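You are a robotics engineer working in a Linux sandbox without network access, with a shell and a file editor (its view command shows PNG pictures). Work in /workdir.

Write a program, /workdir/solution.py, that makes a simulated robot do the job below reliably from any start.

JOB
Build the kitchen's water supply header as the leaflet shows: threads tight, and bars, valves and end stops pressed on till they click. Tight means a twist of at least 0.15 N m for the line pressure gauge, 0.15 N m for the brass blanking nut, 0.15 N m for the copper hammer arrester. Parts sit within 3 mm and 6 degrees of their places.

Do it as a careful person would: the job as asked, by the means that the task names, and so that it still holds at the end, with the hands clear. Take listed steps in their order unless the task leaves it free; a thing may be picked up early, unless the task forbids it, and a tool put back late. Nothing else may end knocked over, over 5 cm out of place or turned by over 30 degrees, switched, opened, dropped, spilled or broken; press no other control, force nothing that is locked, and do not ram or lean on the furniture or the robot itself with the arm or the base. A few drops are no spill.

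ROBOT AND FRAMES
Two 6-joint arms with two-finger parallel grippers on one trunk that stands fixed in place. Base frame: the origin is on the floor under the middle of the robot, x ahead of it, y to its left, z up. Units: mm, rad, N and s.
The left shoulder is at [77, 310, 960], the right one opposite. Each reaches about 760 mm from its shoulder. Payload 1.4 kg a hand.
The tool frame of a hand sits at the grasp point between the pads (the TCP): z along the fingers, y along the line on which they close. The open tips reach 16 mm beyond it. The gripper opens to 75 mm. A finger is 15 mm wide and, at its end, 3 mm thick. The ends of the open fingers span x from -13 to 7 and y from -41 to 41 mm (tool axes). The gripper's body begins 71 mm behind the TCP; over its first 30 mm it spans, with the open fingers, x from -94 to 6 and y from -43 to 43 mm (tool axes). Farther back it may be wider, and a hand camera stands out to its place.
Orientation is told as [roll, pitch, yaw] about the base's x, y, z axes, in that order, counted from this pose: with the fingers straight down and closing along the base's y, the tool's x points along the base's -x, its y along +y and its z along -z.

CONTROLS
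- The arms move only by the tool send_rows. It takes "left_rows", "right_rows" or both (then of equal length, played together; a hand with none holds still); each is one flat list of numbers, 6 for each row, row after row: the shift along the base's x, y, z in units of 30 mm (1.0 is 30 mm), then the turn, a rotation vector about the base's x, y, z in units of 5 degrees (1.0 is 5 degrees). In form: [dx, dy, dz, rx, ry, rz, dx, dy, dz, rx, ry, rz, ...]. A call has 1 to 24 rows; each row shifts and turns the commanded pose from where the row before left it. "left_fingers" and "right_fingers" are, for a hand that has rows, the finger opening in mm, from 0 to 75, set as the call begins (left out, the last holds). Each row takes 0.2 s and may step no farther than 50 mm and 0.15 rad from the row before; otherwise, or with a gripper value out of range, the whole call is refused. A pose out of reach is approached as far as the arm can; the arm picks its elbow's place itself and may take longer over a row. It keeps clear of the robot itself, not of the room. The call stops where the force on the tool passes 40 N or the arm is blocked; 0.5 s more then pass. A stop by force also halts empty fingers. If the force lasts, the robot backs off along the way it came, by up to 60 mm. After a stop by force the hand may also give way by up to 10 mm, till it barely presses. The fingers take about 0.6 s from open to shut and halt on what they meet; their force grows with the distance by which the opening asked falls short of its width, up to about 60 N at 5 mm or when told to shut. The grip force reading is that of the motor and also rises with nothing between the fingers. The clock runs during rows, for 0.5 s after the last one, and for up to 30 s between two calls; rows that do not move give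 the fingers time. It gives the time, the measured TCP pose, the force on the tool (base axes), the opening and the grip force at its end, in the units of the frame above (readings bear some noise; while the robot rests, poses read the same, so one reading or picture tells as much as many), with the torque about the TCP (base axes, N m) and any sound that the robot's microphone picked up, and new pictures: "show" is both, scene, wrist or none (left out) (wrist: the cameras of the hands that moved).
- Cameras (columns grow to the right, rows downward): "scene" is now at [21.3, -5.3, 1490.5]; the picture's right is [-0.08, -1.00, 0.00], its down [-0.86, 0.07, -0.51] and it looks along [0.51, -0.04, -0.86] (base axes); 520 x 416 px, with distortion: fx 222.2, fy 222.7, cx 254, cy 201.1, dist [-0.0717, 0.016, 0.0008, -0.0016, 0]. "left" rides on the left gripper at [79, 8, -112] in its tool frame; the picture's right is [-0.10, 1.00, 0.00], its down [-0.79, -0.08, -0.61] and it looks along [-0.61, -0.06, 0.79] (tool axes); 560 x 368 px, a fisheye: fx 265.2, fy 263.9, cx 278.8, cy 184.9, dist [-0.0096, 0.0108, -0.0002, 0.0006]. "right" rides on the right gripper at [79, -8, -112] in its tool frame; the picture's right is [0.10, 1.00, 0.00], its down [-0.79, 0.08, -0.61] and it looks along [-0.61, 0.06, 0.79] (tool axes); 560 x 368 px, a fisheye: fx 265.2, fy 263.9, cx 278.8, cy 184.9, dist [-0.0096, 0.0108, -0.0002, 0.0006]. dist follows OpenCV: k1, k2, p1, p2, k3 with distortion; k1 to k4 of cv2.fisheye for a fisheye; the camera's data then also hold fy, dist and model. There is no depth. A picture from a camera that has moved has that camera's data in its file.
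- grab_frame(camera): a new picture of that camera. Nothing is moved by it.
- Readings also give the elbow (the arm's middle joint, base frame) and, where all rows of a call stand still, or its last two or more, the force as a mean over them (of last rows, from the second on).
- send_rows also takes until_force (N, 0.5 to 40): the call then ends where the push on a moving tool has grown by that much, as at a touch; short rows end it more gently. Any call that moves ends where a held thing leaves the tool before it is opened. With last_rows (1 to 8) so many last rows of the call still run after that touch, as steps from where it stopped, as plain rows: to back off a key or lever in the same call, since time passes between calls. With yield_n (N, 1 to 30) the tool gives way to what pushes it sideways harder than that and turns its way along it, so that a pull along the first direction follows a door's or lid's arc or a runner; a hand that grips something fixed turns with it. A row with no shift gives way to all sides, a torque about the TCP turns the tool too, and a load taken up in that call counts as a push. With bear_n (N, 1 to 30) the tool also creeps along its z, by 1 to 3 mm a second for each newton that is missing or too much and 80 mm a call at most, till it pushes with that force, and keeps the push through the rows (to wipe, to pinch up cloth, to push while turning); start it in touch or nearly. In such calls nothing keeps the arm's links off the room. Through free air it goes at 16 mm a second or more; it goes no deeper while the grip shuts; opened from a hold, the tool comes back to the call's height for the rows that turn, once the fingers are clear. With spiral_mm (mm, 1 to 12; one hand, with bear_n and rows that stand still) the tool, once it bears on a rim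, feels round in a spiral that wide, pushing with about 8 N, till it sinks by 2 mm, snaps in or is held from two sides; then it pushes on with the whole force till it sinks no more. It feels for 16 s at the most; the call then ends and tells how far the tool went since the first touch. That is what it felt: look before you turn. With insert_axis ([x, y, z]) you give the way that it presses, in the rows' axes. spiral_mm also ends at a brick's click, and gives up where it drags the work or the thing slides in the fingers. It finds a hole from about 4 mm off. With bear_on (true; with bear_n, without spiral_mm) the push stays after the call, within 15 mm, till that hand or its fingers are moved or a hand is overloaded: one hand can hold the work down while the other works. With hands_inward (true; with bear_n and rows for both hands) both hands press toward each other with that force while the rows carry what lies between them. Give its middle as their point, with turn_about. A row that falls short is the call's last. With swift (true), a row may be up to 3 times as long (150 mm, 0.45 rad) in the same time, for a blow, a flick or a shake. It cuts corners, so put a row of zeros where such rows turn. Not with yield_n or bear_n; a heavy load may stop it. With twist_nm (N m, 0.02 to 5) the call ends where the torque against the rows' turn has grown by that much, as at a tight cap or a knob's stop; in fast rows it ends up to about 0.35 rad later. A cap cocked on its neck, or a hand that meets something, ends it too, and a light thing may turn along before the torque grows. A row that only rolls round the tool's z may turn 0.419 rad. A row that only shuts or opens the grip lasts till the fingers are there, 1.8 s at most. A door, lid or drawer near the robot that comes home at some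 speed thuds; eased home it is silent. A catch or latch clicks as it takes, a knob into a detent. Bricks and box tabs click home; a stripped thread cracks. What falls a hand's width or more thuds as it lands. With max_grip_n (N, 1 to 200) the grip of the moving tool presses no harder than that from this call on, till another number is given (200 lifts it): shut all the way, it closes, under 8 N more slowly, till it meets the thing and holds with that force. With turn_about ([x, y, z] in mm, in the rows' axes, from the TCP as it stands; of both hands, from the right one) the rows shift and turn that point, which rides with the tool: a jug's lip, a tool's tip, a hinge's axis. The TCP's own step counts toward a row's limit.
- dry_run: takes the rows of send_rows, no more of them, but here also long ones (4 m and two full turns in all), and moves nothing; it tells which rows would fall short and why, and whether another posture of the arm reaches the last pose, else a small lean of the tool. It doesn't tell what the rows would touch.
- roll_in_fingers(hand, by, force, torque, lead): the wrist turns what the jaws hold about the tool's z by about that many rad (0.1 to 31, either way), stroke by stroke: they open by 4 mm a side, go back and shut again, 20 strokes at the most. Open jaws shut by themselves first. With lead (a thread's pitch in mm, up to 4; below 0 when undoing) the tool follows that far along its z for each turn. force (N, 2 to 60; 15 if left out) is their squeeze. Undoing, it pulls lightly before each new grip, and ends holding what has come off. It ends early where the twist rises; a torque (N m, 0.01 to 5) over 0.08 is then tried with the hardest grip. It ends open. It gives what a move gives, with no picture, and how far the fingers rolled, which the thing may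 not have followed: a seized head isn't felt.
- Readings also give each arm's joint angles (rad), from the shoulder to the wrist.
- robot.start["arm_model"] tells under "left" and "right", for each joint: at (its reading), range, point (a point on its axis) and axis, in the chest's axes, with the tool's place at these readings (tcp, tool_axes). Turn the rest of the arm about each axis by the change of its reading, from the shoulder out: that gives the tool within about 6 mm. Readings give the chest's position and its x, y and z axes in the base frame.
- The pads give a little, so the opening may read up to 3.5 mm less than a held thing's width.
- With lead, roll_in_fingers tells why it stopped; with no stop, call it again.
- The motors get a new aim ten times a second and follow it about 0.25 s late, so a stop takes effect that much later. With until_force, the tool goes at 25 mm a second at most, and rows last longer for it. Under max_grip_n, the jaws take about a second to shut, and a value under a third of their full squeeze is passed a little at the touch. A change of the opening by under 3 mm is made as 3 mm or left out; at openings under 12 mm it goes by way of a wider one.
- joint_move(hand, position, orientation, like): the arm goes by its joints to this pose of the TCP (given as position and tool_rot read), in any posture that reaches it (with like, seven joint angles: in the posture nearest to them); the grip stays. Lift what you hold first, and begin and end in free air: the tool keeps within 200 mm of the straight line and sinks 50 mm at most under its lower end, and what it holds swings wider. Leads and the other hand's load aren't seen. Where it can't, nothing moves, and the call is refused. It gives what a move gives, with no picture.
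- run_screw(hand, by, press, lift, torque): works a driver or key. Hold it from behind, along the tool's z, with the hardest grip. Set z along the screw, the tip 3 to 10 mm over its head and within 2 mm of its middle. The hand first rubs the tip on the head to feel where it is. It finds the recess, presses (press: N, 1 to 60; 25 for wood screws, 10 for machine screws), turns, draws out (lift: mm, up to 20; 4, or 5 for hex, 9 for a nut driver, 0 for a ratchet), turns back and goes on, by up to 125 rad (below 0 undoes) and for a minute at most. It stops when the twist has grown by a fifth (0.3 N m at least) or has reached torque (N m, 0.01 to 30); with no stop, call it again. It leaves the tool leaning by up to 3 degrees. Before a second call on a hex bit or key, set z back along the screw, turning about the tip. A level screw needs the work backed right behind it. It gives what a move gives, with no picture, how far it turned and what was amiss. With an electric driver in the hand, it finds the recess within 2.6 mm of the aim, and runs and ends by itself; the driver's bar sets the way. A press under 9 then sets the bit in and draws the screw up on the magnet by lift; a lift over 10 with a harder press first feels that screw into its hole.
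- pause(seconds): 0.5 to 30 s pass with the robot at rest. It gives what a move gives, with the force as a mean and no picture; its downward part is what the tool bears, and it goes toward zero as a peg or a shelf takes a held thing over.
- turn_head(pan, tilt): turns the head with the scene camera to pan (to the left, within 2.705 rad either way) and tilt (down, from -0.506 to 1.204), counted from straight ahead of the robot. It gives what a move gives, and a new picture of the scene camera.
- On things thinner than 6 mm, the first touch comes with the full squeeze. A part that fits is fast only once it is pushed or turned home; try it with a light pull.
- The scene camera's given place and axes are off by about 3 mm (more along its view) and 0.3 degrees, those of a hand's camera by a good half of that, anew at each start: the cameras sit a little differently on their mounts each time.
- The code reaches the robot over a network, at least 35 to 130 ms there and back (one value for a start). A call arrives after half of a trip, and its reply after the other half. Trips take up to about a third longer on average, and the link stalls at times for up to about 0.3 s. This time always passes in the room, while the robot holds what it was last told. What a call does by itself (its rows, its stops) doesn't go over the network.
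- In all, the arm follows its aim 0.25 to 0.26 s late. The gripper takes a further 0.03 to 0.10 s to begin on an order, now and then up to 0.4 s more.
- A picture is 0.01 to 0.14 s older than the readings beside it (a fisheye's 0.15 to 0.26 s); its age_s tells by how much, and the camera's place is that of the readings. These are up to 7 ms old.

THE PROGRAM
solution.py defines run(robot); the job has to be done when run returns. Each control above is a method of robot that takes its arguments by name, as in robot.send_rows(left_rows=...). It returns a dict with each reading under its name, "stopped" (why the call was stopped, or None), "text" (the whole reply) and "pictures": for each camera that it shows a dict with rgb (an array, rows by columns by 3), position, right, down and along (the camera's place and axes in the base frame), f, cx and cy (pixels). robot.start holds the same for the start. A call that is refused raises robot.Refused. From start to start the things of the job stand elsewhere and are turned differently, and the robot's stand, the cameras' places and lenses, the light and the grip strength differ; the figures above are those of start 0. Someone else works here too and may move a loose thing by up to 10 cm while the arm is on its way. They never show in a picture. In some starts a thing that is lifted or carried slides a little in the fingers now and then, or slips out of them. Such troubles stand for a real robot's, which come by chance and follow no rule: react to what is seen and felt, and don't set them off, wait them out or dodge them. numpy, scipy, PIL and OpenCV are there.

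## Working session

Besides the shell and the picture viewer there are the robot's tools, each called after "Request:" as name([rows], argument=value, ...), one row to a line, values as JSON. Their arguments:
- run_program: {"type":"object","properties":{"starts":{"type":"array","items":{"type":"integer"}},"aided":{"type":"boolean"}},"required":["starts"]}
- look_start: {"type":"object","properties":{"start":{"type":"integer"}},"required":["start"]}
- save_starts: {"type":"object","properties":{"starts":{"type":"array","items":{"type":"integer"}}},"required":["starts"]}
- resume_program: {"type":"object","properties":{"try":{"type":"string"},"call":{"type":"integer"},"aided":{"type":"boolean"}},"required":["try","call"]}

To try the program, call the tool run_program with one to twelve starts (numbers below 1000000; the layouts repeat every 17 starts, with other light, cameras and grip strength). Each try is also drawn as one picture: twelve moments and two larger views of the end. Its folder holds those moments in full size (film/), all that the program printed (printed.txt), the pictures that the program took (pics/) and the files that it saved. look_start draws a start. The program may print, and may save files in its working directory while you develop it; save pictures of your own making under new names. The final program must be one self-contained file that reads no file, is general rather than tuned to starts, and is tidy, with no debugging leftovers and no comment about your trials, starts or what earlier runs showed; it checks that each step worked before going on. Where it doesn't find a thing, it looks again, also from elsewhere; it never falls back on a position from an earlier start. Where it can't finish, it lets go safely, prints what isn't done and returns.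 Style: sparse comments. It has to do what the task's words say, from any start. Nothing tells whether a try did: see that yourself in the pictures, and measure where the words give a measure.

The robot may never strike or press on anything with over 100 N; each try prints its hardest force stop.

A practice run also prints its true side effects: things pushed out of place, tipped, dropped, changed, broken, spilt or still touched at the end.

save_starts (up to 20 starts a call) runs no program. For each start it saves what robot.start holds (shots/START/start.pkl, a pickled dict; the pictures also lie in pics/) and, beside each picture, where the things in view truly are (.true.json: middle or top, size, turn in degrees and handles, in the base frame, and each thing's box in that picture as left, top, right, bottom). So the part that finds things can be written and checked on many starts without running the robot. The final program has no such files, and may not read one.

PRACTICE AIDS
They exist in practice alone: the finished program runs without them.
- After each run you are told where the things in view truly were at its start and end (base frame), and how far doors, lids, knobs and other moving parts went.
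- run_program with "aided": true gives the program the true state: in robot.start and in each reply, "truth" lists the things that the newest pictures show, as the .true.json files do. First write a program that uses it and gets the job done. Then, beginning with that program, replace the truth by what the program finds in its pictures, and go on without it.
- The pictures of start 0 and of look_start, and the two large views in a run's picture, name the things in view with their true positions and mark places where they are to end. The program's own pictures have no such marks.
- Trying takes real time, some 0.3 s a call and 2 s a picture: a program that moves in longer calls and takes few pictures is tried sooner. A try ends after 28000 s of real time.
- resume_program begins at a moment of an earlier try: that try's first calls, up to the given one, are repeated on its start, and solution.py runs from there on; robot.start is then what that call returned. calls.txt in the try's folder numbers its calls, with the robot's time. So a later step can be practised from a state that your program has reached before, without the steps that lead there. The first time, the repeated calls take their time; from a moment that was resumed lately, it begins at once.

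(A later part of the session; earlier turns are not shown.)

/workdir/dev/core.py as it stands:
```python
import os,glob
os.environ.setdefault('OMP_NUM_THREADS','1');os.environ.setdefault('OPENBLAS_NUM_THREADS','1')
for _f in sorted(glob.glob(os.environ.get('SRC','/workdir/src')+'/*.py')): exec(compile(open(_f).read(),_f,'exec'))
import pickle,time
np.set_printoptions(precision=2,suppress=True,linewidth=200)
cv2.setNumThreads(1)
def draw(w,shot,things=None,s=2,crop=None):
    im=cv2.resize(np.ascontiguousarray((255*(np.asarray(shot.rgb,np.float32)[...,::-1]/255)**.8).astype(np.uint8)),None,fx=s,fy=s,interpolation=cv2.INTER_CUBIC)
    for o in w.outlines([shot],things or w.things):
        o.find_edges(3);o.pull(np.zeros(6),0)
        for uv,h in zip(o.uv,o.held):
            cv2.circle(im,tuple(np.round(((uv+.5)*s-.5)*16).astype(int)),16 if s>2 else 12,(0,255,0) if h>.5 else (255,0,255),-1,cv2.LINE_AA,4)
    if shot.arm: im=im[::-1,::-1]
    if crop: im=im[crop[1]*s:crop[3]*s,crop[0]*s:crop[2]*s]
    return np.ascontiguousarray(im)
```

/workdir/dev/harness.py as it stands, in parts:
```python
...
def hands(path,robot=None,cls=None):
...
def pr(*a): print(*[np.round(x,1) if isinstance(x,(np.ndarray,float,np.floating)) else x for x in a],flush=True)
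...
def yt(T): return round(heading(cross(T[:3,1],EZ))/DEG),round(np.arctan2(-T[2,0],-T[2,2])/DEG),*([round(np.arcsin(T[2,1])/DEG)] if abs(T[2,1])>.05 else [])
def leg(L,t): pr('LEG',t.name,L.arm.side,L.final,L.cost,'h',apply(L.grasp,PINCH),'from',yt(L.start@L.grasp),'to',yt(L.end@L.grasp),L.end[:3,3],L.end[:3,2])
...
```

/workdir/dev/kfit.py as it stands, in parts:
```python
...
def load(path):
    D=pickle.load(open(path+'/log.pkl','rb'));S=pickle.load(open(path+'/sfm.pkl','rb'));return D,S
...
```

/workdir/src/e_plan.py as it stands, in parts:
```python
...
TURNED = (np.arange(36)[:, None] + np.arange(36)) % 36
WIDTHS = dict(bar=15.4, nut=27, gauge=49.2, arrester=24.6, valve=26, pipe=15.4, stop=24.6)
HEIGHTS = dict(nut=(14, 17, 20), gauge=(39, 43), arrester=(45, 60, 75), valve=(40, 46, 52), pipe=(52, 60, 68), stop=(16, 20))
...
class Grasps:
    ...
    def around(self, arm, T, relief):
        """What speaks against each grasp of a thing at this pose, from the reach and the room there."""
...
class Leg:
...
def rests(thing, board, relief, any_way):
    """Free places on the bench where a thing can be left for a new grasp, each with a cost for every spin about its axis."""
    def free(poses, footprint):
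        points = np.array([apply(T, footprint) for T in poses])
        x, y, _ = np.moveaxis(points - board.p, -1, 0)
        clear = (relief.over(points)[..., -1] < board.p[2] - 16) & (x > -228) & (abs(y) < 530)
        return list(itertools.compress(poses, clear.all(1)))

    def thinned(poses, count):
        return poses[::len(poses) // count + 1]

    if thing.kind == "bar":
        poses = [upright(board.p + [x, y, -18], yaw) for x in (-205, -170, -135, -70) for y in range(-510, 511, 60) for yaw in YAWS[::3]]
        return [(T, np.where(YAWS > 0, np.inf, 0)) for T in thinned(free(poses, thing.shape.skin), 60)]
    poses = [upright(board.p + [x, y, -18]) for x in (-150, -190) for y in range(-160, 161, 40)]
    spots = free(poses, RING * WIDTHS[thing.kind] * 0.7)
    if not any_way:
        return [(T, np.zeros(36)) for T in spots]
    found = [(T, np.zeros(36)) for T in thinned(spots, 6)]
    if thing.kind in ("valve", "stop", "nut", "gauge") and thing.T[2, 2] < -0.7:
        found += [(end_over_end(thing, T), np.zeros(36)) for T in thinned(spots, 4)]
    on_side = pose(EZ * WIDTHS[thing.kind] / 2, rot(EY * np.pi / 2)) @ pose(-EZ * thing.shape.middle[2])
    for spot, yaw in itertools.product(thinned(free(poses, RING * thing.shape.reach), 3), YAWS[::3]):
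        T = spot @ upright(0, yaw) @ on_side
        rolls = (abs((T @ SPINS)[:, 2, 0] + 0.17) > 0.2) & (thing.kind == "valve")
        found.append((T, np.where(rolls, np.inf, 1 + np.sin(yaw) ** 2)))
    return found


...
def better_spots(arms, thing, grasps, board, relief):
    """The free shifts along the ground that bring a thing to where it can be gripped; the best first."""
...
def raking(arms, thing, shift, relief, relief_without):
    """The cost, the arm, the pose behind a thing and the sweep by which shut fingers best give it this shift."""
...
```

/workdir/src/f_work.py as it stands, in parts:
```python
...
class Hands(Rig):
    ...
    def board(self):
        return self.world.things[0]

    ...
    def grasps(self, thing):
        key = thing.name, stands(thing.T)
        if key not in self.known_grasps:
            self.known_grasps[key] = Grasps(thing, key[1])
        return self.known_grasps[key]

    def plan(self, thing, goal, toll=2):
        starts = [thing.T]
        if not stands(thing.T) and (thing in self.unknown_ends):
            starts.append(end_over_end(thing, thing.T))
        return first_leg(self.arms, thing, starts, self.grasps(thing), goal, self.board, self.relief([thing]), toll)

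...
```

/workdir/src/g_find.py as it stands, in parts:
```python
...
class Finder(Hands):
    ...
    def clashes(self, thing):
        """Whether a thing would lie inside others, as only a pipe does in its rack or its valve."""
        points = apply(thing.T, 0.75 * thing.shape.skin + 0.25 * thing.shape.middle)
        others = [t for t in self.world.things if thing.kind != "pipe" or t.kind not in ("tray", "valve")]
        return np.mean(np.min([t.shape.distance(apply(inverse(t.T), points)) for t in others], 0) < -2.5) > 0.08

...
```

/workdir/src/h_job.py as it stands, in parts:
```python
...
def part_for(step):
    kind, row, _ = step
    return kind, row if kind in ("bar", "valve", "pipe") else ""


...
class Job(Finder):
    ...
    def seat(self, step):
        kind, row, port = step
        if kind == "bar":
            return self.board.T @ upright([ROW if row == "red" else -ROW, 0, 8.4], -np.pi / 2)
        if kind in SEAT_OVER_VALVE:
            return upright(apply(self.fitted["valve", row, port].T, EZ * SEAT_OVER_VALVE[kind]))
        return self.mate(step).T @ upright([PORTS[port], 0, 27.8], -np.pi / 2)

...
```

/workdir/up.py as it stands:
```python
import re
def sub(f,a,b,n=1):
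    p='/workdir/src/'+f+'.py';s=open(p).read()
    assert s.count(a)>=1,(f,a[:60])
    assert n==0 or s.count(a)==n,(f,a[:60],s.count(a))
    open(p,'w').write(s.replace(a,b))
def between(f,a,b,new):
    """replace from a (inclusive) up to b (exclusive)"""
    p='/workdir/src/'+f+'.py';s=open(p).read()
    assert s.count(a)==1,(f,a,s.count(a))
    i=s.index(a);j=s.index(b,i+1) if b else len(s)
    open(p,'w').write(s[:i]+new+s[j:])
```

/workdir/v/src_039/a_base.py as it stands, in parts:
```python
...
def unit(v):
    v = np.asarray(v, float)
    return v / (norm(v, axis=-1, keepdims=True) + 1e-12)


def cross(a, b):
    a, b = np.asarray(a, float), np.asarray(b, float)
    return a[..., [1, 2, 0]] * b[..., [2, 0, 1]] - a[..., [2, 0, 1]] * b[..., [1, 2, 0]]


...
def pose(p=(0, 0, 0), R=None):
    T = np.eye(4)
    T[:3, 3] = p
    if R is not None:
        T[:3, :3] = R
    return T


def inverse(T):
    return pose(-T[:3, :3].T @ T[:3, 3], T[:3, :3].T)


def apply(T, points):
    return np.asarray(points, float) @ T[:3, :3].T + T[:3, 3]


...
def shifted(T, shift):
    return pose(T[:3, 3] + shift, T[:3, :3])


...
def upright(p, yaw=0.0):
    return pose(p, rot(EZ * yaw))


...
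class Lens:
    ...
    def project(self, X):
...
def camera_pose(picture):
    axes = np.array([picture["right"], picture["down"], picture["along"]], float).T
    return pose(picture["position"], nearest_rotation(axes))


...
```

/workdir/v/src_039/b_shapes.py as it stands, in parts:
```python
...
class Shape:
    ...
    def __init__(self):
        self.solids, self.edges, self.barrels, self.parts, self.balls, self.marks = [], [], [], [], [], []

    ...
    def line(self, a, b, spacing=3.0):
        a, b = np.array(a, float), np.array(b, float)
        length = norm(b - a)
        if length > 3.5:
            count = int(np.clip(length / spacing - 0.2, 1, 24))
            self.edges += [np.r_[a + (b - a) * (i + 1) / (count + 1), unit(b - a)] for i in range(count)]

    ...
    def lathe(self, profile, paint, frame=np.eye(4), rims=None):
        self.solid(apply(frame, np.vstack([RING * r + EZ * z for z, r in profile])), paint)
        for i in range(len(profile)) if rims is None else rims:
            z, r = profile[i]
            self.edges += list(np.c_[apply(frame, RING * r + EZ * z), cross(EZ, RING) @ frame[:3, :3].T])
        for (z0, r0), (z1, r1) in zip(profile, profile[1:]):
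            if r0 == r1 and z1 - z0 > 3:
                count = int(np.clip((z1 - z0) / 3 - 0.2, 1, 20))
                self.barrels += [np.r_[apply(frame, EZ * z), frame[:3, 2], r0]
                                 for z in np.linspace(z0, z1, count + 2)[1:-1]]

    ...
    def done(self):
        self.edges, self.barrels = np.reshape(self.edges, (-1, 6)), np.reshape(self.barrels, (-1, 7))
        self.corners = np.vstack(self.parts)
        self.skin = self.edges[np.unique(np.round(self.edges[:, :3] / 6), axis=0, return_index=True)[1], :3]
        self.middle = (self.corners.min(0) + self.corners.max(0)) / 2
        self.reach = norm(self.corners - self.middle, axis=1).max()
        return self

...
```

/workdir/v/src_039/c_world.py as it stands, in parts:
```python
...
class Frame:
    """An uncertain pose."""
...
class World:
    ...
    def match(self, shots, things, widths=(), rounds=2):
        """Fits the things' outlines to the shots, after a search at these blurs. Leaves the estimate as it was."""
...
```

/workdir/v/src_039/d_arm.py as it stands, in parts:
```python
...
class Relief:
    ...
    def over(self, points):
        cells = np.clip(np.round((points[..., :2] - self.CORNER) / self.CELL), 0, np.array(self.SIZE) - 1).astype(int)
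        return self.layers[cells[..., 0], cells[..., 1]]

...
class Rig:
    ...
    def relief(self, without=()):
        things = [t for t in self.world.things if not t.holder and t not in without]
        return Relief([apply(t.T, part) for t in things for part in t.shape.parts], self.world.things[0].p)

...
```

```bash
cd /workdir/dev; cat > t57.py <<'EOF'
from harness import *
job=hands('/workdir/v/ck_181_675.pkl');t=job.lost;R=job.relief([t])
for p,r in (([598.3,-142.9,767.8],[-42.2,-85.5,-64.5]),):
    t.frame=Frame(pose(p,rot(np.array(r)*DEG)));t0=time.time()
    G=job.grasps(t)
    for a in job.arms:
        c=G.base+G.around(a,t.T,R);pr(a.side,np.isfinite(c).sum(),c.min())
        for k in np.argsort(c,None)[:6]:
            g=G.poses[np.unravel_index(k,c.shape)];pr(c.flat[k],apply(g,PINCH),yt(t.T@g))
    S=rests(t,job.board,R,True);print(len(S))
    for T,_ in S:
        pr(T[:3,3],T[:3,2],[np.isfinite(G.base+G.around(a,T,R)).sum() for a in job.arms])
EOF
python3 t57.py | head -60 | cut -c1-120
```

```text
left 0 inf
inf [ 0.  0. 21.] (-68, -91, 15)
inf [ 0.  0. 21.] (-68, -91, 5)
inf [ 0.  0. 21.] (-68, -91, -5)
inf [ 0.  0. 21.] (-67, -91, -15)
inf [ 0.  0. 21.] (-67, -91, -25)
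inf [ 0.  0. 21.] (-67, -92, -35)
right 31 3.8
3.8 [ 4. -0. 21.] (112, 31, -15)
3.8 [ 4.  -0.  21.5] (112, 24, -15)
4.4 [ 3.9 -0.  22. ] (112, 16, -15)
4.5 [ 4.  -0.  20.5] (112, 39, -15)
4.7 [ 0.  0. 21.] (112, 16, -15)
4.7 [ 0.  0. 21.] (112, 24, -15)
5
[ 433.6 -111.2  739.5] [0. 0. 1.] [np.int64(1059), np.int64(3113)]
[433.6  48.8 739.5] [0. 0. 1.] [np.int64(2964), np.int64(1971)]
[433.6 208.8 739.5] [0. 0. 1.] [np.int64(3578), np.int64(457)]
[393.6   8.8 739.5] [0. 0. 1.] [np.int64(3232), np.int64(3258)]
[393.6 168.8 739.5] [0. 0. 1.] [np.int64(3779), np.int64(881)]
```

```bash
cd /workdir; cat > dev/t58.py <<'EOF'
from harness import *
import glob
ims=[]
for run in sys.argv[1:]:
    job=hands(run+'/ck_stock.pkl');f=open('/workdir/runs/'+run+'/calls.pkl','rb')
    while True:
        n,name,kw,d=pickle.load(f)
        if name=='turn_head':break
    p=d['pictures']['scene'];rgb=cv2.imdecode(p['png'],1);L=Lens(p);V=inverse(camera_pose(p))
    x,y=np.meshgrid(np.arange(160,-340,-1.5),np.arange(600,-600,-1.5),indexing='ij');P=np.stack([x,y,0*x-18],-1)+job.board.p
    uv=L.project(apply(V,P)).astype(np.float32);im=cv2.remap(rgb,uv[...,0],uv[...,1],1)[...,::-1].copy()
    for xx in(-228,-255):im[int((160-xx)/1.5),::3]=(0,0,255)
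    ims.append(im)
cv2.imwrite('/workdir/v/a.png',np.vstack([np.hstack(ims[i:i+2]) for i in range(0,len(ims),2)]))
EOF
cd dev; python3 t58.py 039_start181 039_start180 038_start175 038_start184
```

```text
(no output)
```

View /workdir/v/a.png

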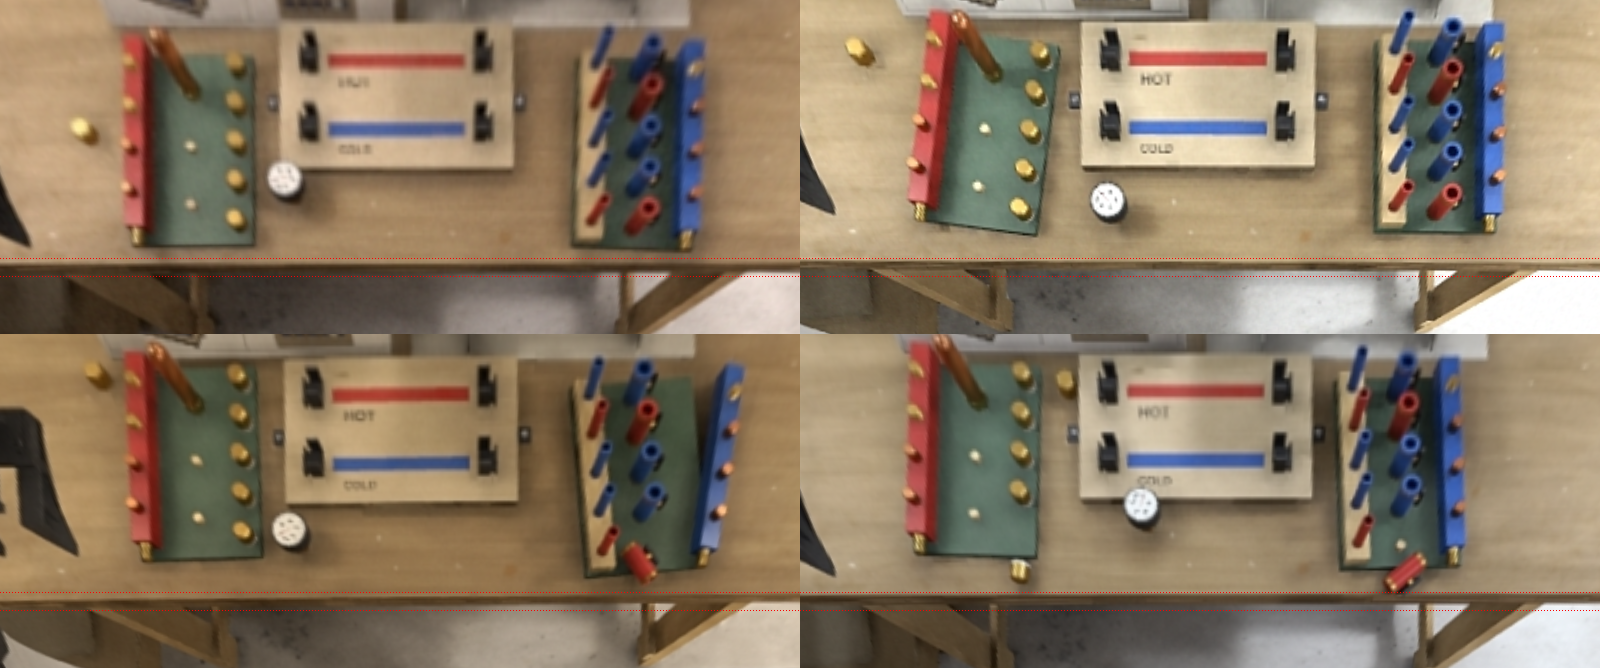

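```bash
cd /workdir; cat > /tmp/e.py <<'EOF'
from up import *
sub('e_plan','''    for spot, yaw in itertools.product(thinned(free(poses, RING * thing.shape.reach), 3), YAWS[::3]):
''','''    beds = free(poses, RING * thing.shape.reach) or free([shifted(T, -19 * EX) for T in poses], RING * 37)
    for spot, yaw in itertools.product(thinned(beds, 3), YAWS[::3]):
''')
EOF
PYTHONPATH=. python3 /tmp/e.py; cat > dev/t59.py <<'EOF'
from harness import *
ck,N,out=sys.argv[1],int(sys.argv[2]),sys.argv[3]
job=hands(ck);step=STEPS[len(job.fitted)];kind=step[0]
t=[t for t in job.parts if (t.kind,t.colour)==part_for(step) and t not in job.fitted.values()][0];job.world.things.remove(t)
R=job.relief();rng=np.random.default_rng(1);B=job.board.p
floor=job.floor();floor=floor[(abs(floor[:,0]-B[0]+50)<165)&(abs(floor[:,1]-B[1]-dict(stop=110,nut=150,gauge=0,arrester=80).get(kind,-110))<290)&(floor[:,2]<B[2]+5)]
on_side=pose(EZ*WIDTHS[kind]/2,rot(EY*np.pi/2))@pose(-EZ*t.shape.middle[2],rot(EZ*np.pi/2))
if kind=='gauge':
    Rr=rot(EY*66*DEG);on_side=pose([*-(Rr@t.shape.middle)[:2],-(t.shape.corners@Rr[2]).min()],Rr)
if kind in('nut','arrester'):on_side=on_side@upright(0,np.pi/6)
im=cv2.cvtColor(np.clip((R.layers[...,0]-735)*1.5,0,255).astype(np.uint8),cv2.COLOR_GRAY2BGR);im=cv2.resize(im,None,fx=2,fy=2,interpolation=0)
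res=[];job.world.things.append(t);T0=time.time();job.unknown_ends.discard(t)
while len(res)<N:
    p=floor[rng.integers(len(floor))];T=upright(p,rng.uniform(0,7))@on_side
    P=apply(T,np.vstack([t.shape.corners,t.shape.skin]));P[:,2]=np.maximum(P[:,2],p[2])
    if (R.over(P)[...,0]>P[:,2]+1).any():continue
    if rng.random()<.6 and kind in('pipe','stop'):
        d=unit(cross(T[:3,2],EZ))*rng.choice([-1,1])
        for k in range(60):
            if (R.over(P+d)[...,0]>P[:,2]+1).any() or R.over(P.mean(0)+d)[0]<p[2]-3 or p[0]<B[0]-220:break
            P=P+d;T=shifted(T,d);p=p+d
    t.frame.value=T;G=job.grasps(t)
    c=min((G.base+G.around(a,T,R)).min() for a in job.arms)
    full_=job.plan(t,job.seat(step)).cost if c<np.inf else c
    k=0 if full_<30 else 1 if full_<np.inf else 3
    def px(p):return tuple(map(int,((p[:2]-R.CORNER))[::-1]))
    if k==3:
        R2=job.relief()
        for s in better_spots(job.arms,t,G,job.board,R):
            if raking(job.arms,t,s,R2,R)[0]<np.inf:k=2;cv2.line(im,px(p),px(p+s),(255,140,0),1);break
        if c<np.inf:k=4
    res.append(k);d=T[:3,2]*t.shape.middle[2]*.8
    col=[(0,255,0),(0,255,255),(255,140,0),(0,0,255),(255,0,255)][k]
    cv2.line(im,px(p-d),px(p+d),col,2);cv2.circle(im,px(p+d),4,col,-1)
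print(ck,kind,np.bincount(res,minlength=5),round(time.time()-T0))
im=im[100:560,280:1380][::-1,::-1].copy();cv2.putText(im,kind,(5,450),0,1,(255,255,255),2);cv2.imwrite(out,im)
EOF
cd dev; export OMP_NUM_THREADS=1; (for c in 01 07 13; do python3 t59.py 039_start177/ck_$c.pkl 70 /tmp/m$c.png; done) & (for c in 02 08 17; do python3 t59.py 039_start177/ck_$c.pkl 70 /tmp/m$c.png; done); wait; python3 -c "
import cv2,numpy as np
I=[cv2.imread(f'/tmp/m{c}.png') for c in '01 02 07 08 13 17'.split()]
cv2.imwrite('/workdir/v/a.png',cv2.resize(np.vstack([np.hstack(I[i:i+2]) for i in(0,2,4)]),None,fx=.75,fy=.75,interpolation=cv2.INTER_AREA))"
```

```text
039_start177/ck_02.pkl gauge [64  1  4  1  0] 35
039_start177/ck_01.pkl nut [67  0  0  3  0] 122
039_start177/ck_08.pkl arrester [66  1  0  3  0] 244
039_start177/ck_17.pkl stop [57  0  1 12  0] 113
039_start177/ck_07.pkl valve [64  0  0  6  0] 371
Still running in the background as job /tmp/bash_jobs.1000/d3405ef325ec (pid 6222).
```

View /workdir/v/a.png

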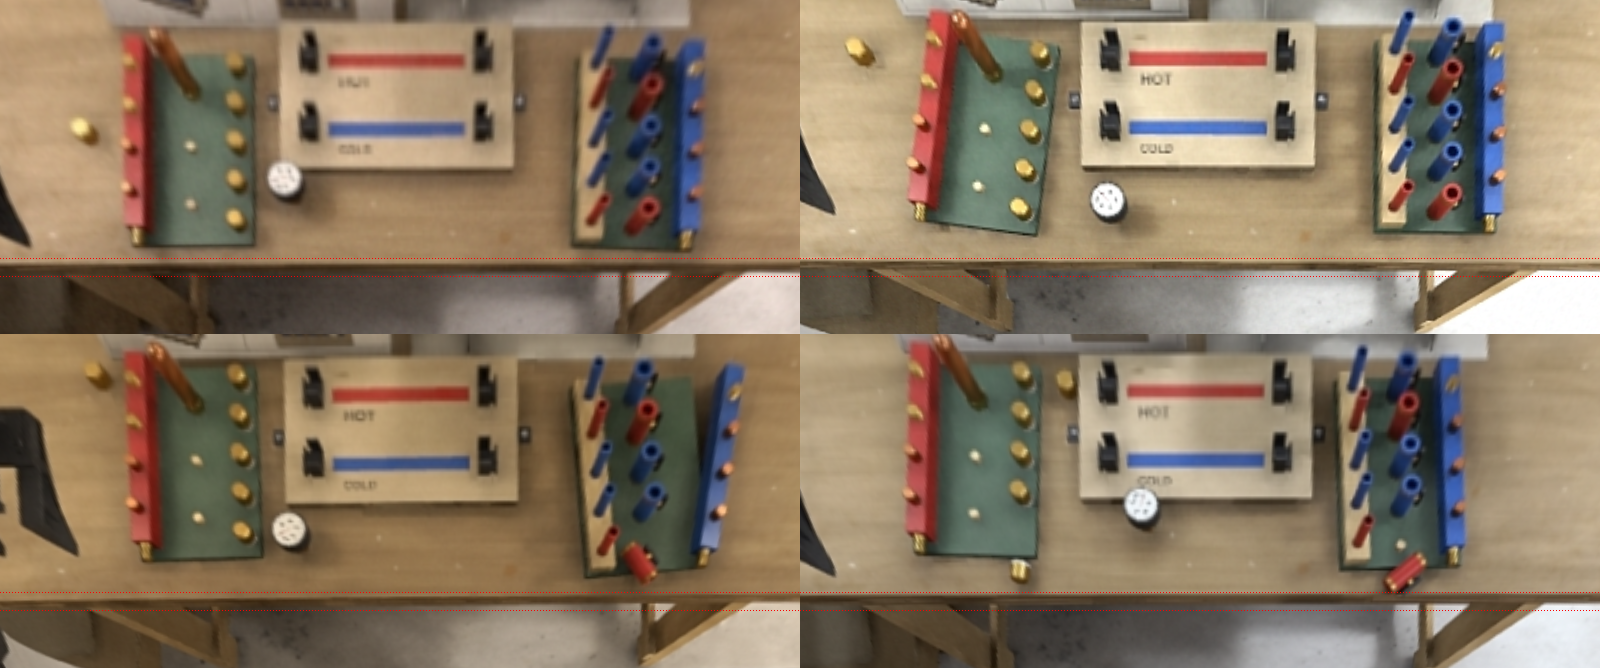

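```bash
tail -1 /tmp/bash_jobs.1000/d3405ef325ec/stdout
```

```text
039_start177/ck_13.pkl pipe [54  8  1  7  0] 287
```

View /workdir/v/a.png

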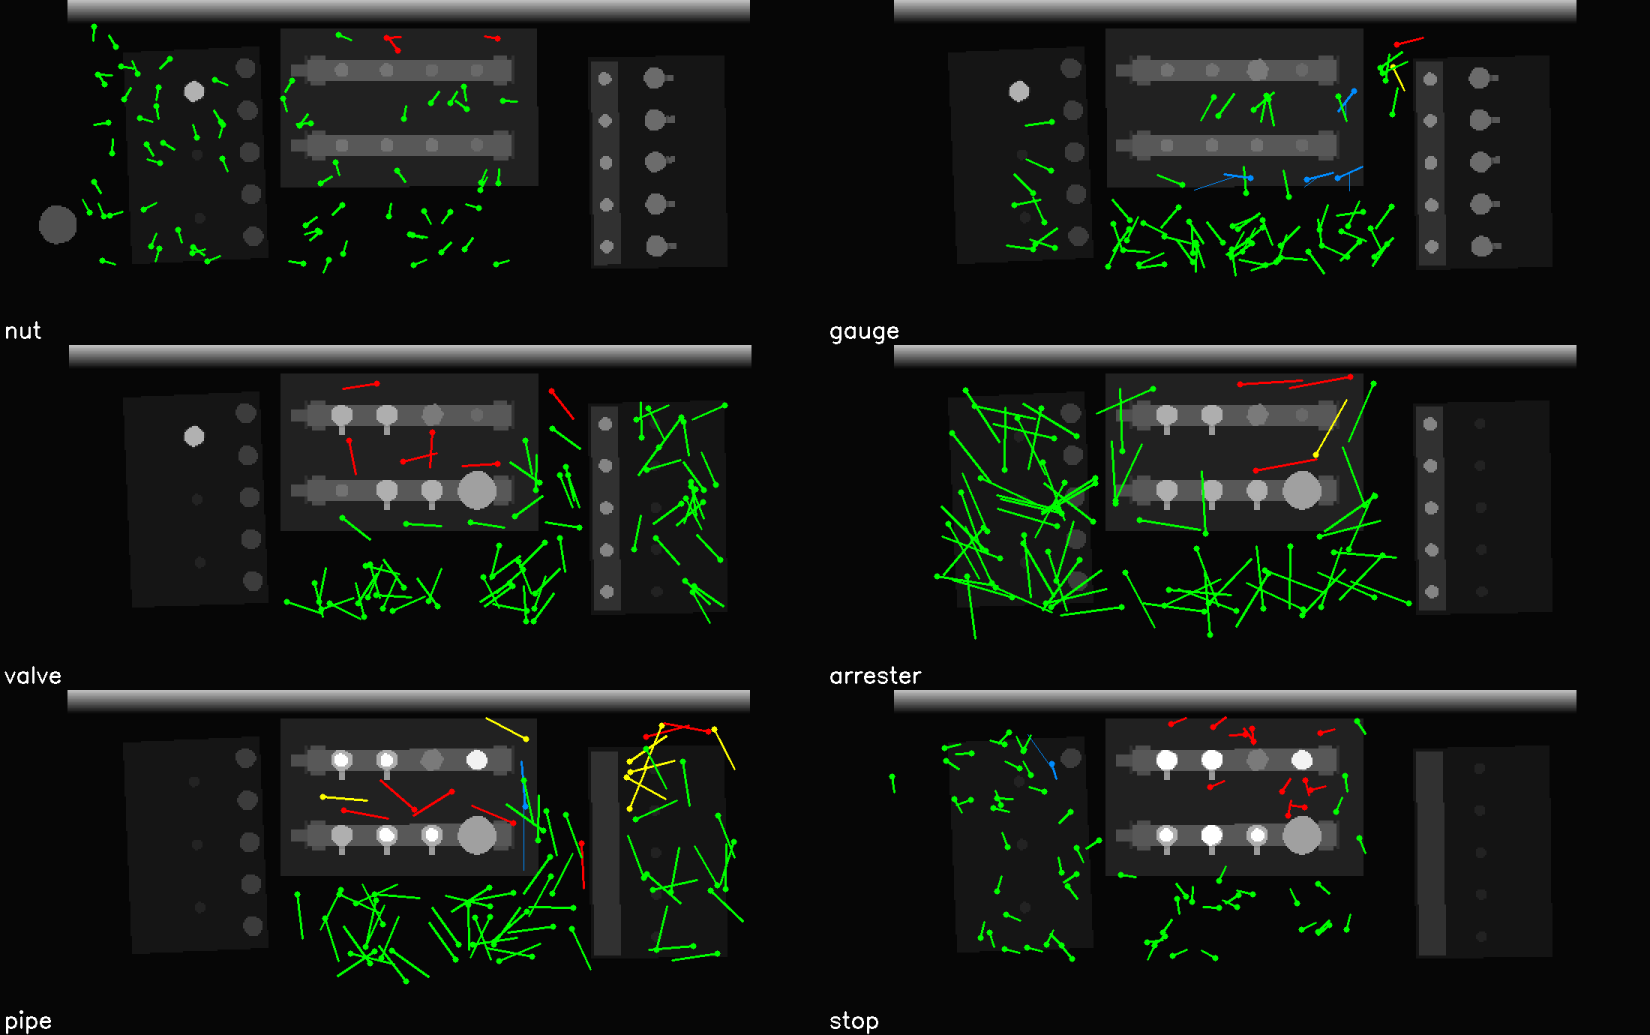

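```bash
cd /workdir; cat > /tmp/e.py <<'EOF'
from up import *
sub('b_shapes','''        self.solids, self.edges, self.barrels, self.parts, self.balls, self.marks = [], [], [], [], [], []''',
'''        self.solids, self.edges, self.barrels, self.parts, self.balls, self.marks, self.skin = [], [], [], [], [], [], []''')
sub('b_shapes','''        for i in range(len(profile)) if rims is None else rims:
''','''        heights, radii = np.transpose(profile)
        self.skin += [apply(frame, RING[::2] * np.interp(z, heights, radii) + EZ * z) for z in np.arange(heights[0] + 17.5, heights[-1], 17.5)]
        for i in range(len(profile)) if rims is None else rims:
''')
sub('b_shapes','''        self.skin = self.edges[np.unique(np.round(self.edges[:, :3] / 6), axis=0, return_index=True)[1], :3]
''','''        self.skin = np.vstack([self.edges[np.unique(np.round(self.edges[:, :3] / 6), axis=0, return_index=True)[1], :3], *self.skin])
''')
EOF
PYTHONPATH=. python3 /tmp/e.py; cd dev; cat > t57.py <<'EOF'
from harness import *
job=hands('/workdir/v/ck_181_675.pkl');t=job.lost
print({x.kind:len(x.shape.skin) for x in job.parts})
for p,r in (([598.3,-142.9,767.8],[-42.2,-85.5,-64.5]),([565.7,-149.9,768.3],[-60.8,-79.1,-80.6])):
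    t.frame=Frame(pose(p,rot(np.array(r)*DEG)));t0=time.time()
    leg(job.plan(t,job.seat(STEPS[9])),t);print(time.time()-t0,job.clashes(t))
for p in([644,73.8,758],[647.3,135.8,757.4],[637,69,757]):
    t.frame=Frame(pose(p));print(job.clashes(t))
job=hands('039_start177/ck_19.pkl')
for x in job.parts:
    job.world.things.remove(x);print(x.kind,job.clashes(x),end='; ');job.world.things.append(x)
for r in('039_start176','038_start184','038_start182','038_start175','038_start174','038_start179'):
  job=hands(r+'/ck_stock.pkl')
  for x in job.parts:
    job.world.things.remove(x)
    if job.clashes(x):print(r,x.name)
    job.world.things.append(x)
EOF
python3 t57.py; python3 mock.py 025_start74/ck_stock.pkl 2>&1 | grep -E "Error|line|^[a-z]" | head
```

```text
{'bar': 252, 'arrester': 80, 'stop': 58, 'valve': 122, 'pipe': 72, 'gauge': 80, 'nut': 54}
LEG arrester right False 9.1 h [ 4.  -0.  21.5] from (112, 24, -15) to (-30, 23) [369.8 -85.3 751.8] [ 0.9 -0.5  0. ]
4.9556474685668945 False
LEG arrester right False 7.9 h [ 3.4  0.6 31. ] from (-90, -1, 5) to (-30, 0) [ 459.4 -137.   751.8] [-0.9  0.5  0. ]
4.053229808807373 False
True
True
True
bar True; arrester False; stop False; stop False; stop False; stop False; stop False; bar True; valve False; valve False; valve False; valve False; valve False; pipe True; pipe True; pipe True; pipe True; pipe True; gauge False; nut False; something is in the way at the gauge
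```

Request:
resume_program(try="039_start181", call=675, aided=true)

```text
start 181: the program ran to its end; ended at 1155 s after 16 calls; force stops 0; side effects: none; picture: runs/042_start181/film.png
truly, at the start (base frame, mm): red test pipe middle [399.0, -231.0, 787.0], turned -92.0 degrees; red test pipe middle [567.0, -236.0, 787.0], turned -92.0 degrees; blue test pipe middle [455.0, -232.0, 787.0], turned -92.0 degrees; blue test pipe middle [623.0, -237.0, 787.0], turned -92.0 degrees; blue test pipe middle [511.0, -234.0, 787.0], turned -92.0 degrees; red header bar middle [513.0, 422.0, 773.0], turned 0.0 degrees; red push-fit valve middle [397.0, -303.0, 779.0], turned -2.0 degrees; brass end stop middle [402.0, 280.0, 763.0], turned -90.0 degrees; red push-fit valve middle [565.0, -308.0, 779.0], turned -2.0 degrees; brass end stop middle [570.0, 280.0, 763.0], turned -90.0 degrees; blue header bar middle [506.0, -372.0, 773.0], turned -2.0 degrees; blue push-fit valve middle [453.0, -304.0, 779.0], turned -2.0 degrees; brass end stop middle [458.0, 280.0, 763.0], turned -90.0 degrees; blue push-fit valve middle [621.0, -309.0, 779.0], turned -2.0 degrees; brass end stop middle [626.0, 280.0, 763.0], turned -90.0 degrees; blue push-fit valve middle [509.0, -306.0, 779.0], turned -2.0 degrees
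truly, at the end (base frame, mm): red test pipe middle [399.0, -231.0, 787.0], turned -92.0 degrees; red test pipe middle [567.0, -236.0, 787.0], turned -92.0 degrees; blue test pipe middle [455.0, -232.0, 787.0], turned -92.0 degrees; blue test pipe middle [623.0, -237.0, 787.0], turned -92.0 degrees; blue test pipe middle [511.0, -234.0, 787.0], turned -92.0 degrees; red header bar middle [638.0, 61.0, 789.0], turned -90.0 degrees; red push-fit valve middle [632.0, 80.0, 823.0], turned -90.0 degrees; brass end stop middle [402.0, 280.0, 763.0], turned -90.0 degrees; red push-fit valve middle [633.0, 140.0, 823.0], turned -90.0 degrees; brass end stop middle [570.0, 280.0, 763.0], turned -90.0 degrees; blue header bar middle [538.0, 61.0, 789.0], turned -90.0 degrees; blue push-fit valve middle [532.0, 80.0, 823.0], turned -91.0 degrees; brass end stop middle [458.0, 280.0, 763.0], turned -90.0 degrees; blue push-fit valve middle [532.0, 140.0, 823.0], turned -90.0 degrees; brass end stop middle [626.0, 280.0, 763.0], turned -90.0 degrees; blue push-fit valve middle [532.0, 19.0, 824.0], turned -90.0 degrees
#691 there is no way to take the arrester
#691 there is no way to take the arrester
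#691 there is no way to take the arrester
#691 there is no way to take the arrester
#691 there is no way to take the arrester
#691 there is no way to take the arrester
#691 there is no way to take the arrester
#691 there is no way to take the arrester
#691 there is no way to take the arrester
#691 there is no way to take the arrester
DONE 9 of 20 t 1154.8 cpu 53 real 67 MB 288
```

```bash
cd /workdir; grep -v "^the\|^!!" runs/042_start181/log.txt | cut -c1-170 | head -9; cat src/c_world.py | sed -n 60,354p
```

```text
  #679 t=1136.8 examine arrester [631.1 -31.  831.8] [ 0. -0.  1.] 1 20 -18 0 False
  #679 t=1136.8 examine arrester [626.3 -33.4 796.7] [0. 0. 1.] 5 22 -12 0 False
  #683 t=1143.5 examine arrester [694.4   7.1 746.9] [-0.6 -0.6  0.5] 5 41 11 0 True
  #683 t=1143.5 examine arrester [637.   68.2 790.1] [ 0. -0.  1.] 5 52 25 0 True
  #687 t=1148.8 examine arrester [653.   15.1 798. ] [-0.4 -0.8  0.3] 2 36 7 0 False
  #687 t=1148.8 examine arrester [646.2 -41.4 794.7] [ 0.3  0.9 -0.4] 1 38 6 0 False
  #691 t=1154.8 examine arrester [657.2 -60.5 774.8] [ 0.  1. -0.] 3 55 16 0 False
LEG arrester left True inf h [ 0.  0. 21.] from (-90, -91, 8) to (180, -179) [633.3 -40.9 793.4] [ 0. -0.  1.]
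LEG arrester left True inf h [ 0.  0. 21.] from (-90, -91, 8) to (180, -179) [633.3 -40.9 793.4] [ 0. -0.  1.]
        return self.carry(Frame(np.eye(4)))[0]


class Thing:
    def __init__(self, kind, colour, shape, frame=None, holder=None):
        self.kind, self.colour, self.shape, self.frame, self.holder = kind, colour, shape, frame, holder
        self.name = f"{colour} {kind}".strip()

    @property
    def T(self):
        return self.holder.stance.carry(self.frame)[0] if self.holder else self.frame.value

    @property
    def p(self):
        return self.T[:3, 3]


class Shot:
    def __init__(self, picture, mount, arm, stances):
        self.lens, self.mount, self.arm, self.stances = Lens(picture), mount, arm, stances
        self.rgb = np.ascontiguousarray(np.asarray(picture["rgb"], np.uint8)[..., :3])
        self.blurs = {}

    def camera(self):
        if self.arm:
            return self.stances[self.arm].carry(self.mount)
        return self.mount.value, [(self.mount, np.eye(6))]

    def relative(self, frame, holder):
        """Pose of a frame as the camera sees it, and its slopes against each unknown."""
        C, camera_slopes = self.camera()
        T, slopes = self.stances[holder].carry(frame) if holder else (frame.value, [(frame, np.eye(6))])
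        turn = both(C[:3, :3].T)
        back = -turn @ lever(T[:3, 3] - C[:3, 3])
        return inverse(C) @ T, [(u, turn @ J) for u, J in slopes] + [(u, back @ J) for u, J in camera_slopes]

    def tints(self, uv, blur):
        if blur not in self.blurs:
            smooth = cv2.GaussianBlur(colour_features(self.rgb), (0, 0), blur)
            self.blurs[blur] = np.clip(smooth * 48 + 128.5, 0, 255).astype(np.uint8)
        return (sample(self.blurs[blur], uv).astype(np.float32) - 128) / 48

    def shows(self, uv, margin=4):
        size = np.array(self.rgb.shape[1::-1])
        inside = ((uv > margin) & (uv < size - 1 - margin)).all(-1)
        return inside & (norm(uv - size / 2, axis=-1) < 0.51 * size[0]) if self.lens.fisheye else inside


class Outline:
    """The edges of a thing that a shot should show, with the paints on their two sides."""

    def __init__(self, shot, thing, scenery, reach=1.5):
        self.shot, self.thing = shot, thing
        self.T, self.slopes = shot.relative(thing.frame, thing.holder)
        points, along = thing.shape.outline(inverse(self.T)[:3, 3])
        X = apply(self.T, points)
        uv = shot.lens.project(X)
        keep = shot.shows(uv) & (X[:, 2] > 5)
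        X, uv, along = X[keep], uv[keep], along[keep] @ self.T[:3, :3].T
        optics = shot.lens.slopes(X)
        along = np.einsum("nij,nj->ni", optics, along)
        normal = unit(along) @ np.array([[0, 1], [-1, 0]])
        rays = np.vstack([unit(X), shot.lens.rays(np.vstack([uv - reach * normal, uv + reach * normal]))])
        own, paint = self.cast(thing.shape, self.T, rays)
        depth, clear = own.copy(), np.ones(len(rays), bool)
        far = np.tile(norm(X, axis=1), 3)
        toward = unit(apply(self.T, thing.shape.middle))
        cone = np.arccos(np.clip(rays @ toward, -1, 1)).max(initial=0)
        for other, shape, T in scenery:
            middle = apply(T, shape.middle)
            if other is thing or (norm(middle) > shape.reach and
                                  angle_between(middle, toward) > cone + np.arcsin(shape.reach / norm(middle))):
                continue
            t, colour = self.cast(shape, T, rays)
            paint, depth = np.where(t < depth, colour, paint), np.minimum(t, depth)
            clear &= t > far - 2.5
        paint = np.where(paint < 0, PAINT["bench"], paint).reshape(3, -1)
        mine = (np.isfinite(own) & (own <= depth)).reshape(3, -1)
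        free = (own > far - 1.2).reshape(3, -1)[0] & (mine[1] | mine[2])
        telling = (paint[1] != paint[2]) | METAL[paint[1]]
        keep = free & telling & clear.reshape(3, -1).all(0) & (norm(along, axis=1) * far[:len(X)] > 0.15 * shot.lens.f[0])
        cells = np.c_[np.floor(uv / 2), np.floor(wrap(np.arctan2(*normal.T), np.pi) / 0.8)]
        first = np.flatnonzero(keep)[np.unique(cells[keep], axis=0, return_index=True)[1]]
        self.X, self.uv, self.normal, self.paints = X[first], uv[first], normal[first], paint[1:, first]
        self.outward = (mine[1] * 1.0 - mine[2])[first]
        self.contrast = TINTS[self.paints[1]] - TINTS[self.paints[0]]
        self.shiny = METAL[self.paints].any(0)
        self.optics = np.concatenate([optics[first], cross((self.X - self.T[:3, 3])[:, None], optics[first])], 2)
        self.J = np.einsum("ni,nij->nj", self.normal, self.optics)

    @staticmethod
    def cast(shape, T, rays):
        return shape.cast(inverse(T)[:3, 3], rays @ T[:3, :3])

    def agreement(self, step):
        """How well colour steps across the edges match the expected ones, from 0 to 1."""
        want, size = norm(self.contrast, axis=1) + 1e-6, norm(step, axis=-1) + 1e-6
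        along = (step * self.contrast).sum(-1) / want
        match = np.clip(2.5 * along / (want + 0.15), 0, 1) * np.clip(2 * along / size - 0.6, 0, 1)
        return np.maximum(match, np.where(self.shiny, 0.45, 0.08) * np.clip(size / 0.3, 0, 1))

    def scores(self, twists, width):
        pick = self.uv + np.einsum("nij,kj->kni", self.optics, twists)
        after, before = (self.shot.tints(pick + k * width * self.normal, 0.45 * width) for k in (1, -1))
        return self.agreement(after - before)

    def blackness(self):
        """How far the shot bears out the edges of black parts; below zero where it shows none."""
        side = (self.paints[1] == PAINT["black"]) * 1.0 - (self.paints[0] == PAINT["black"])
        if not side.any():
            return 0.0
        off = self.shot.tints(self.uv + 2.5 * side[:, None] * self.normal, 0.45 * 2.5) - TINTS[PAINT["black"]]
        dark = np.clip((0.55 - norm(np.maximum(off, [-9, -9, 0]), axis=1)) / 0.2, 0, 1)
        return (self.scores(np.zeros((1, 6)), 2.5)[0] * dark - 0.3) @ abs(side)

    def find_edges(self, span):
        offsets = np.arange(-span - 2, span + 2.01, 0.5)
        line = self.uv + offsets[:, None, None] * self.normal
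        aside = self.normal[:, ::-1] * [1, -1]
        rgb = sum(sample(self.shot.rgb, line + k * aside).astype(np.float32) for k in (-1, 0, 1)) / 3
        rgb = cv2.GaussianBlur(rgb, (1, 5), sigmaX=0, sigmaY=1.0)
        sharp, tint = norm(rgb[2:] - rgb[:-2], axis=2), colour_features(rgb)
        before, here, after = sharp[2:-4], sharp[3:-3], sharp[4:-2]
        weight = self.agreement(tint[7:-1] - tint[1:-7]) * (here > before) * (here >= after) * np.clip(here / 6, 0, 1)
        weight *= np.sqrt(here / (cv2.dilate(here, np.ones((9, 1), np.uint8)) + 1e-6))
        place = offsets[4:-4, None] + 0.25 * (before - after) / np.minimum(before - 2 * here + after, -1e-6)
        best = np.argsort(-weight, axis=0)[:3]
        self.found, self.weight = np.take_along_axis(place, best, 0), np.take_along_axis(weight, best, 0)

    def pull(self, twist, doubt):
        """Normal equations for the thing's pose, from the edges found near the outline after this twist."""
        variance = 0.3 ** 2 + doubt
        off = self.found - self.J @ twist
        likely = self.weight * np.exp(-0.5 * off ** 2 / (variance + 0.35 ** 2))
        share = likely / (likely.sum(0) + 0.12)
        self.held = share.sum(0)
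        off = (share * off).sum(0) / (self.held + 1e-9)
        w = self.held / variance
        # Blur widens a whole outline and shading shifts it; such errors don't average out along it.
        A = np.c_[self.J, 0.35 * self.outward, 0.12 * self.normal, off]
        M = A.T @ (A * w[:, None])
        M = M - M[:, 6:9] @ np.linalg.solve(M[6:9, 6:9] + np.eye(3), M[6:9])
        return M[:6, :6], M[:6, 9]


class Sighting:
    def __init__(self, outline, twist):
        self.shot, self.thing = outline.shot, outline.thing
        self.frame, self.holder = self.thing.frame, self.thing.holder
        self.T = nudged(outline.T, twist)
        self.H, self.g = outline.pull(twist, 0)
        self.count, self.held = len(outline.uv), outline.held.sum()


def quality(sightings):
    return sum(s.held for s in sightings) / (sum(s.count for s in sightings) + 4)


class World:
    """A joint estimate of the arms' errors, the cameras' mounts and the poses of all things."""

    def __init__(self):
        self.unknowns, self.things, self.sightings = [], [], []
        self.info, self.away, self.covariance = np.zeros((0, 0)), np.zeros(0), None
        self.random = np.random.default_rng(0)

    def rows(self, unknowns):
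        return np.concatenate([6 * self.unknowns.index(u) + np.arange(6) for u in unknowns])

    def add(self, unknown, noise, links=()):
        """Takes in an unknown that is a sum of linked ones and of this noise."""
        self.unknowns.append(unknown)
        self.info, self.away = np.pad(self.info, (0, 6)), np.pad(self.away, (0, 6))
        rows = self.rows([unknown] + [u for u, _ in links])
        A = np.hstack([np.eye(6)] + [-M for _, M in links])
        np.add.at(self.info, np.ix_(rows, rows), A.T @ spd_inverse(noise) @ A)
        self.away[-6:] = -A @ self.away[rows]
        self.covariance = None
        return unknown

    def normal_equations(self):
        H, g = self.info.copy(), -self.info @ self.away
        for s in self.sightings:
            T, slopes = s.shot.relative(s.frame, s.holder)
            rows, G = self.rows([u for u, _ in slopes]), np.hstack([J for _, J in slopes])
            np.add.at(H, np.ix_(rows, rows), G.T @ s.H @ G)
            np.add.at(g, rows, G.T @ (s.g - s.H @ difference(T, s.T)))
        return H, g

    def relax(self, rounds=2):
        for _ in range(rounds):
            H, g = self.normal_equations()
            self.covariance = spd_inverse(H)
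            step = self.covariance @ g
            self.away = self.away + step
            for unknown, part in zip(self.unknowns, step.reshape(-1, 6)):
                unknown.move(part)

    def doubt(self, unknowns):
        if self.covariance is None:
            self.covariance = spd_inverse(self.normal_equations()[0])
        rows = self.rows(unknowns)
        return self.covariance[np.ix_(rows, rows)]

    def settle(self, needed):
        """Folds the sightings into the estimate and forgets the unknowns that are no longer needed."""
        needed = [u for u in self.unknowns if u in needed]
        self.covariance = self.doubt(needed)
        self.unknowns, self.sightings = needed, []
        self.info, self.away = spd_inverse(self.covariance), np.zeros(6 * len(needed))

    def scenery(self, shot, also=()):
        to_camera = inverse(shot.camera()[0])
        items = [(t, t.shape, shot.relative(t.frame, t.holder)[0]) for t in dict.fromkeys([*self.things, *also])]
        return items + [(None, stance.arm.cover(stance.gap), to_camera @ stance.tool()) for stance in shot.stances.values()]

    def outlines(self, shots, things, reach=1.5, least=5):
        found = []
        for shot in shots:
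            scenery = self.scenery(shot, things)
            for thing, shape, T in scenery:
                middle = apply(T, shape.middle)
                if thing in things and (norm(middle) < 2 * shape.reach or middle[2] > 0 and shot.shows(
                        shot.lens.project(middle), -shot.lens.f[0] * shape.reach / norm(middle))):
                    outline = Outline(shot, thing, scenery, reach)
                    if len(outline.uv) >= least:
                        found.append(outline)
        return found

    @staticmethod
    def gains(outline, unknowns):
        G = np.zeros((6, len(unknowns), 6))
        for u, J in outline.slopes:
            G[:, unknowns.index(u)] += J
        return G.reshape(6, -1)

    def match(self, shots, things, widths=(), rounds=2):
        """Fits the things' outlines to the shots, after a search at these blurs. Leaves the estimate as it was."""
        unknowns = list(dict.fromkeys(u for s in shots for t in things for u, _ in s.relative(t.frame, t.holder)[1]))
        values = [u.value for u in unknowns]
        covariance = self.doubt(unknowns)
        info, moved, sightings = spd_inverse(covariance), np.zeros(len(covariance)), []

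        def advance(step):
            moved[:] += step
            for u, part in zip(unknowns, step.reshape(-1, 6)):
                u.move(part)

        for width in widths:
            outlines = self.outlines(shots, things, min(width, 2.0))
            if outlines:
                step, covariance = self.search(outlines, unknowns, covariance, info, moved, width)
                advance(step)
        for turn in range(rounds):
            outlines = self.outlines(shots, things)
            gains = [self.gains(o, unknowns) for o in outlines]
            doubts = [np.minimum(np.einsum("ni,ij,nj->n", o.J, G @ covariance @ G.T, o.J), 9 / 9 ** turn)
                      for o, G in zip(outlines, gains)]
            for o, doubt in zip(outlines, doubts):
                o.find_edges(np.clip(np.ceil(2.5 * np.sqrt(doubt.max())), 3, 7))
            step = np.zeros(len(moved))
            for cooling in (1, 1, 0.4, 0.15, 0.05, 0, 0)[3 * (turn > 0):]:
                H, g = info.copy(), -info @ (moved + step)
                for o, G, doubt in zip(outlines, gains, doubts):
                    own_H, own_g = o.pull(G @ step, cooling * doubt)
                    H, g = H + G.T @ own_H @ G, g + G.T @ own_g
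                step += spd_inverse(H) @ g
            sightings = [Sighting(o, G @ step) for o, G in zip(outlines, gains)]
            advance(step)
        for u, value in zip(unknowns, values):
            u.value = value
        return sightings

    def search(self, outlines, unknowns, covariance, info, moved, width):
        """Tries many poses within the doubt, and narrows it around the best."""
        gains = [self.gains(o, unknowns) for o in outlines]
        root = np.linalg.cholesky(covariance)
        seen = sum(root.T @ G.T @ o.J.T @ o.J @ G @ root for o, G in zip(outlines, gains))
        count = sum(len(o.uv) for o in outlines)
        sizes, ways = np.linalg.eigh(seen / count)
        sizes, ways = np.sqrt(np.maximum(sizes, 1e-9)) / width, root @ ways
        wide = sizes > 0.25
        best, scale = np.zeros(wide.sum()), np.ones(wide.sum())
        for tries in (int(np.clip(60 * np.prod(1 + 2 * sizes[wide]), 100, 4000)), 200) if wide.any() else ():
            z = best + self.random.normal(size=(tries, len(best))) * scale * (np.arange(tries) > 0)[:, None]
            steps = z @ ways[:, wide].T
            score = sum(o.scores(steps @ G.T, width).sum(1) for o, G in zip(outlines, gains)) / count
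            score -= 0.004 * np.einsum("ki,ki->k", (moved + steps) @ info, moved + steps)
            best, scale = z[score.argmax()], np.minimum(1, 0.5 / sizes[wide])
        narrow = ways * np.minimum(1, 0.7 / sizes)
        return ways[:, wide] @ best, narrow @ narrow.T

    def accept(self, sightings):
        self.sightings += sightings
        self.relax()
```

```bash
cd /workdir; python3 - <<'EOF'
import re,glob,collections
H=collections.defaultdict(list)
for f in sorted(glob.glob('runs/0[34]*/log.txt')):
    stock=not any(x in f for x in('032_','033_','034_','037_','040_','041_','042_'))
    for l in open(f):
        if 'checkpoint stock' in l:stock=False
        m=re.match(r'\s*#(\d+) t=\S+ examine (.*?) \[(.*?)\] \[(.*?)\] (\d+) (\d+) (-?\d+) (-?\d+)',l)
        if m and int(m[6])>44 and int(m[7])>int(m[8]):H[m[2].split()[-1],stock].append((int(m[7]),int(m[6])))
for k,v in sorted(H.items()):print(k,len(v),sorted(v)[:22])
EOF
```

```text
('arrester', False) 17 [(8, 51), (10, 54), (16, 55), (16, 57), (19, 62), (25, 52), (31, 75), (38, 56), (63, 66), (68, 68), (70, 67), (72, 70), (74, 71), (74, 72), (75, 71), (77, 71), (77, 72)]
('bar', False) 2 [(112, 65), (215, 74)]
('gauge', False) 2 [(49, 76), (66, 74)]
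('gauge', True) 11 [(50, 75), (52, 72), (53, 79), (55, 79), (55, 79), (55, 81), (55, 81), (56, 81), (56, 81), (57, 80), (57, 82)]
('nut', False) 2 [(42, 59), (56, 67)]
('nut', True) 50 [(21, 45), (22, 45), (33, 52), (33, 53), (35, 52), (37, 54), (38, 55), (38, 58), (39, 58), (40, 57), (41, 60), (42, 58), (42, 58), (43, 58), (44, 59), (44, 60), (44, 61), (45, 60), (45, 60), (45, 61), (46, 61), (46, 62)]
('stop', False) 12 [(33, 54), (33, 55), (34, 64), (44, 65), (45, 65), (45, 70), (51, 68), (51, 69), (51, 71), (53, 70), (53, 71), (57, 72)]
('stop', True) 13 [(41, 62), (47, 66), (49, 67), (51, 68), (53, 68), (54, 71), (56, 71), (57, 66), (57, 72), (61, 71), (66, 73), (68, 73), (69, 73)]
('valve', False) 13 [(8, 48), (9, 45), (10, 48), (11, 51), (64, 55), (80, 61), (80, 66), (80, 70), (88, 67), (93, 66), (94, 68), (97, 68), (100, 74)]
('valve', True) 37 [(58, 57), (66, 63), (69, 58), (71, 66), (72, 67), (72, 67), (74, 63), (84, 64), (84, 71), (85, 67), (86, 71), (89, 69), (89, 69), (89, 69), (90, 67), (90, 70), (91, 68), (91, 68), (91, 68), (91, 69), (91, 69), (92, 67)]
```

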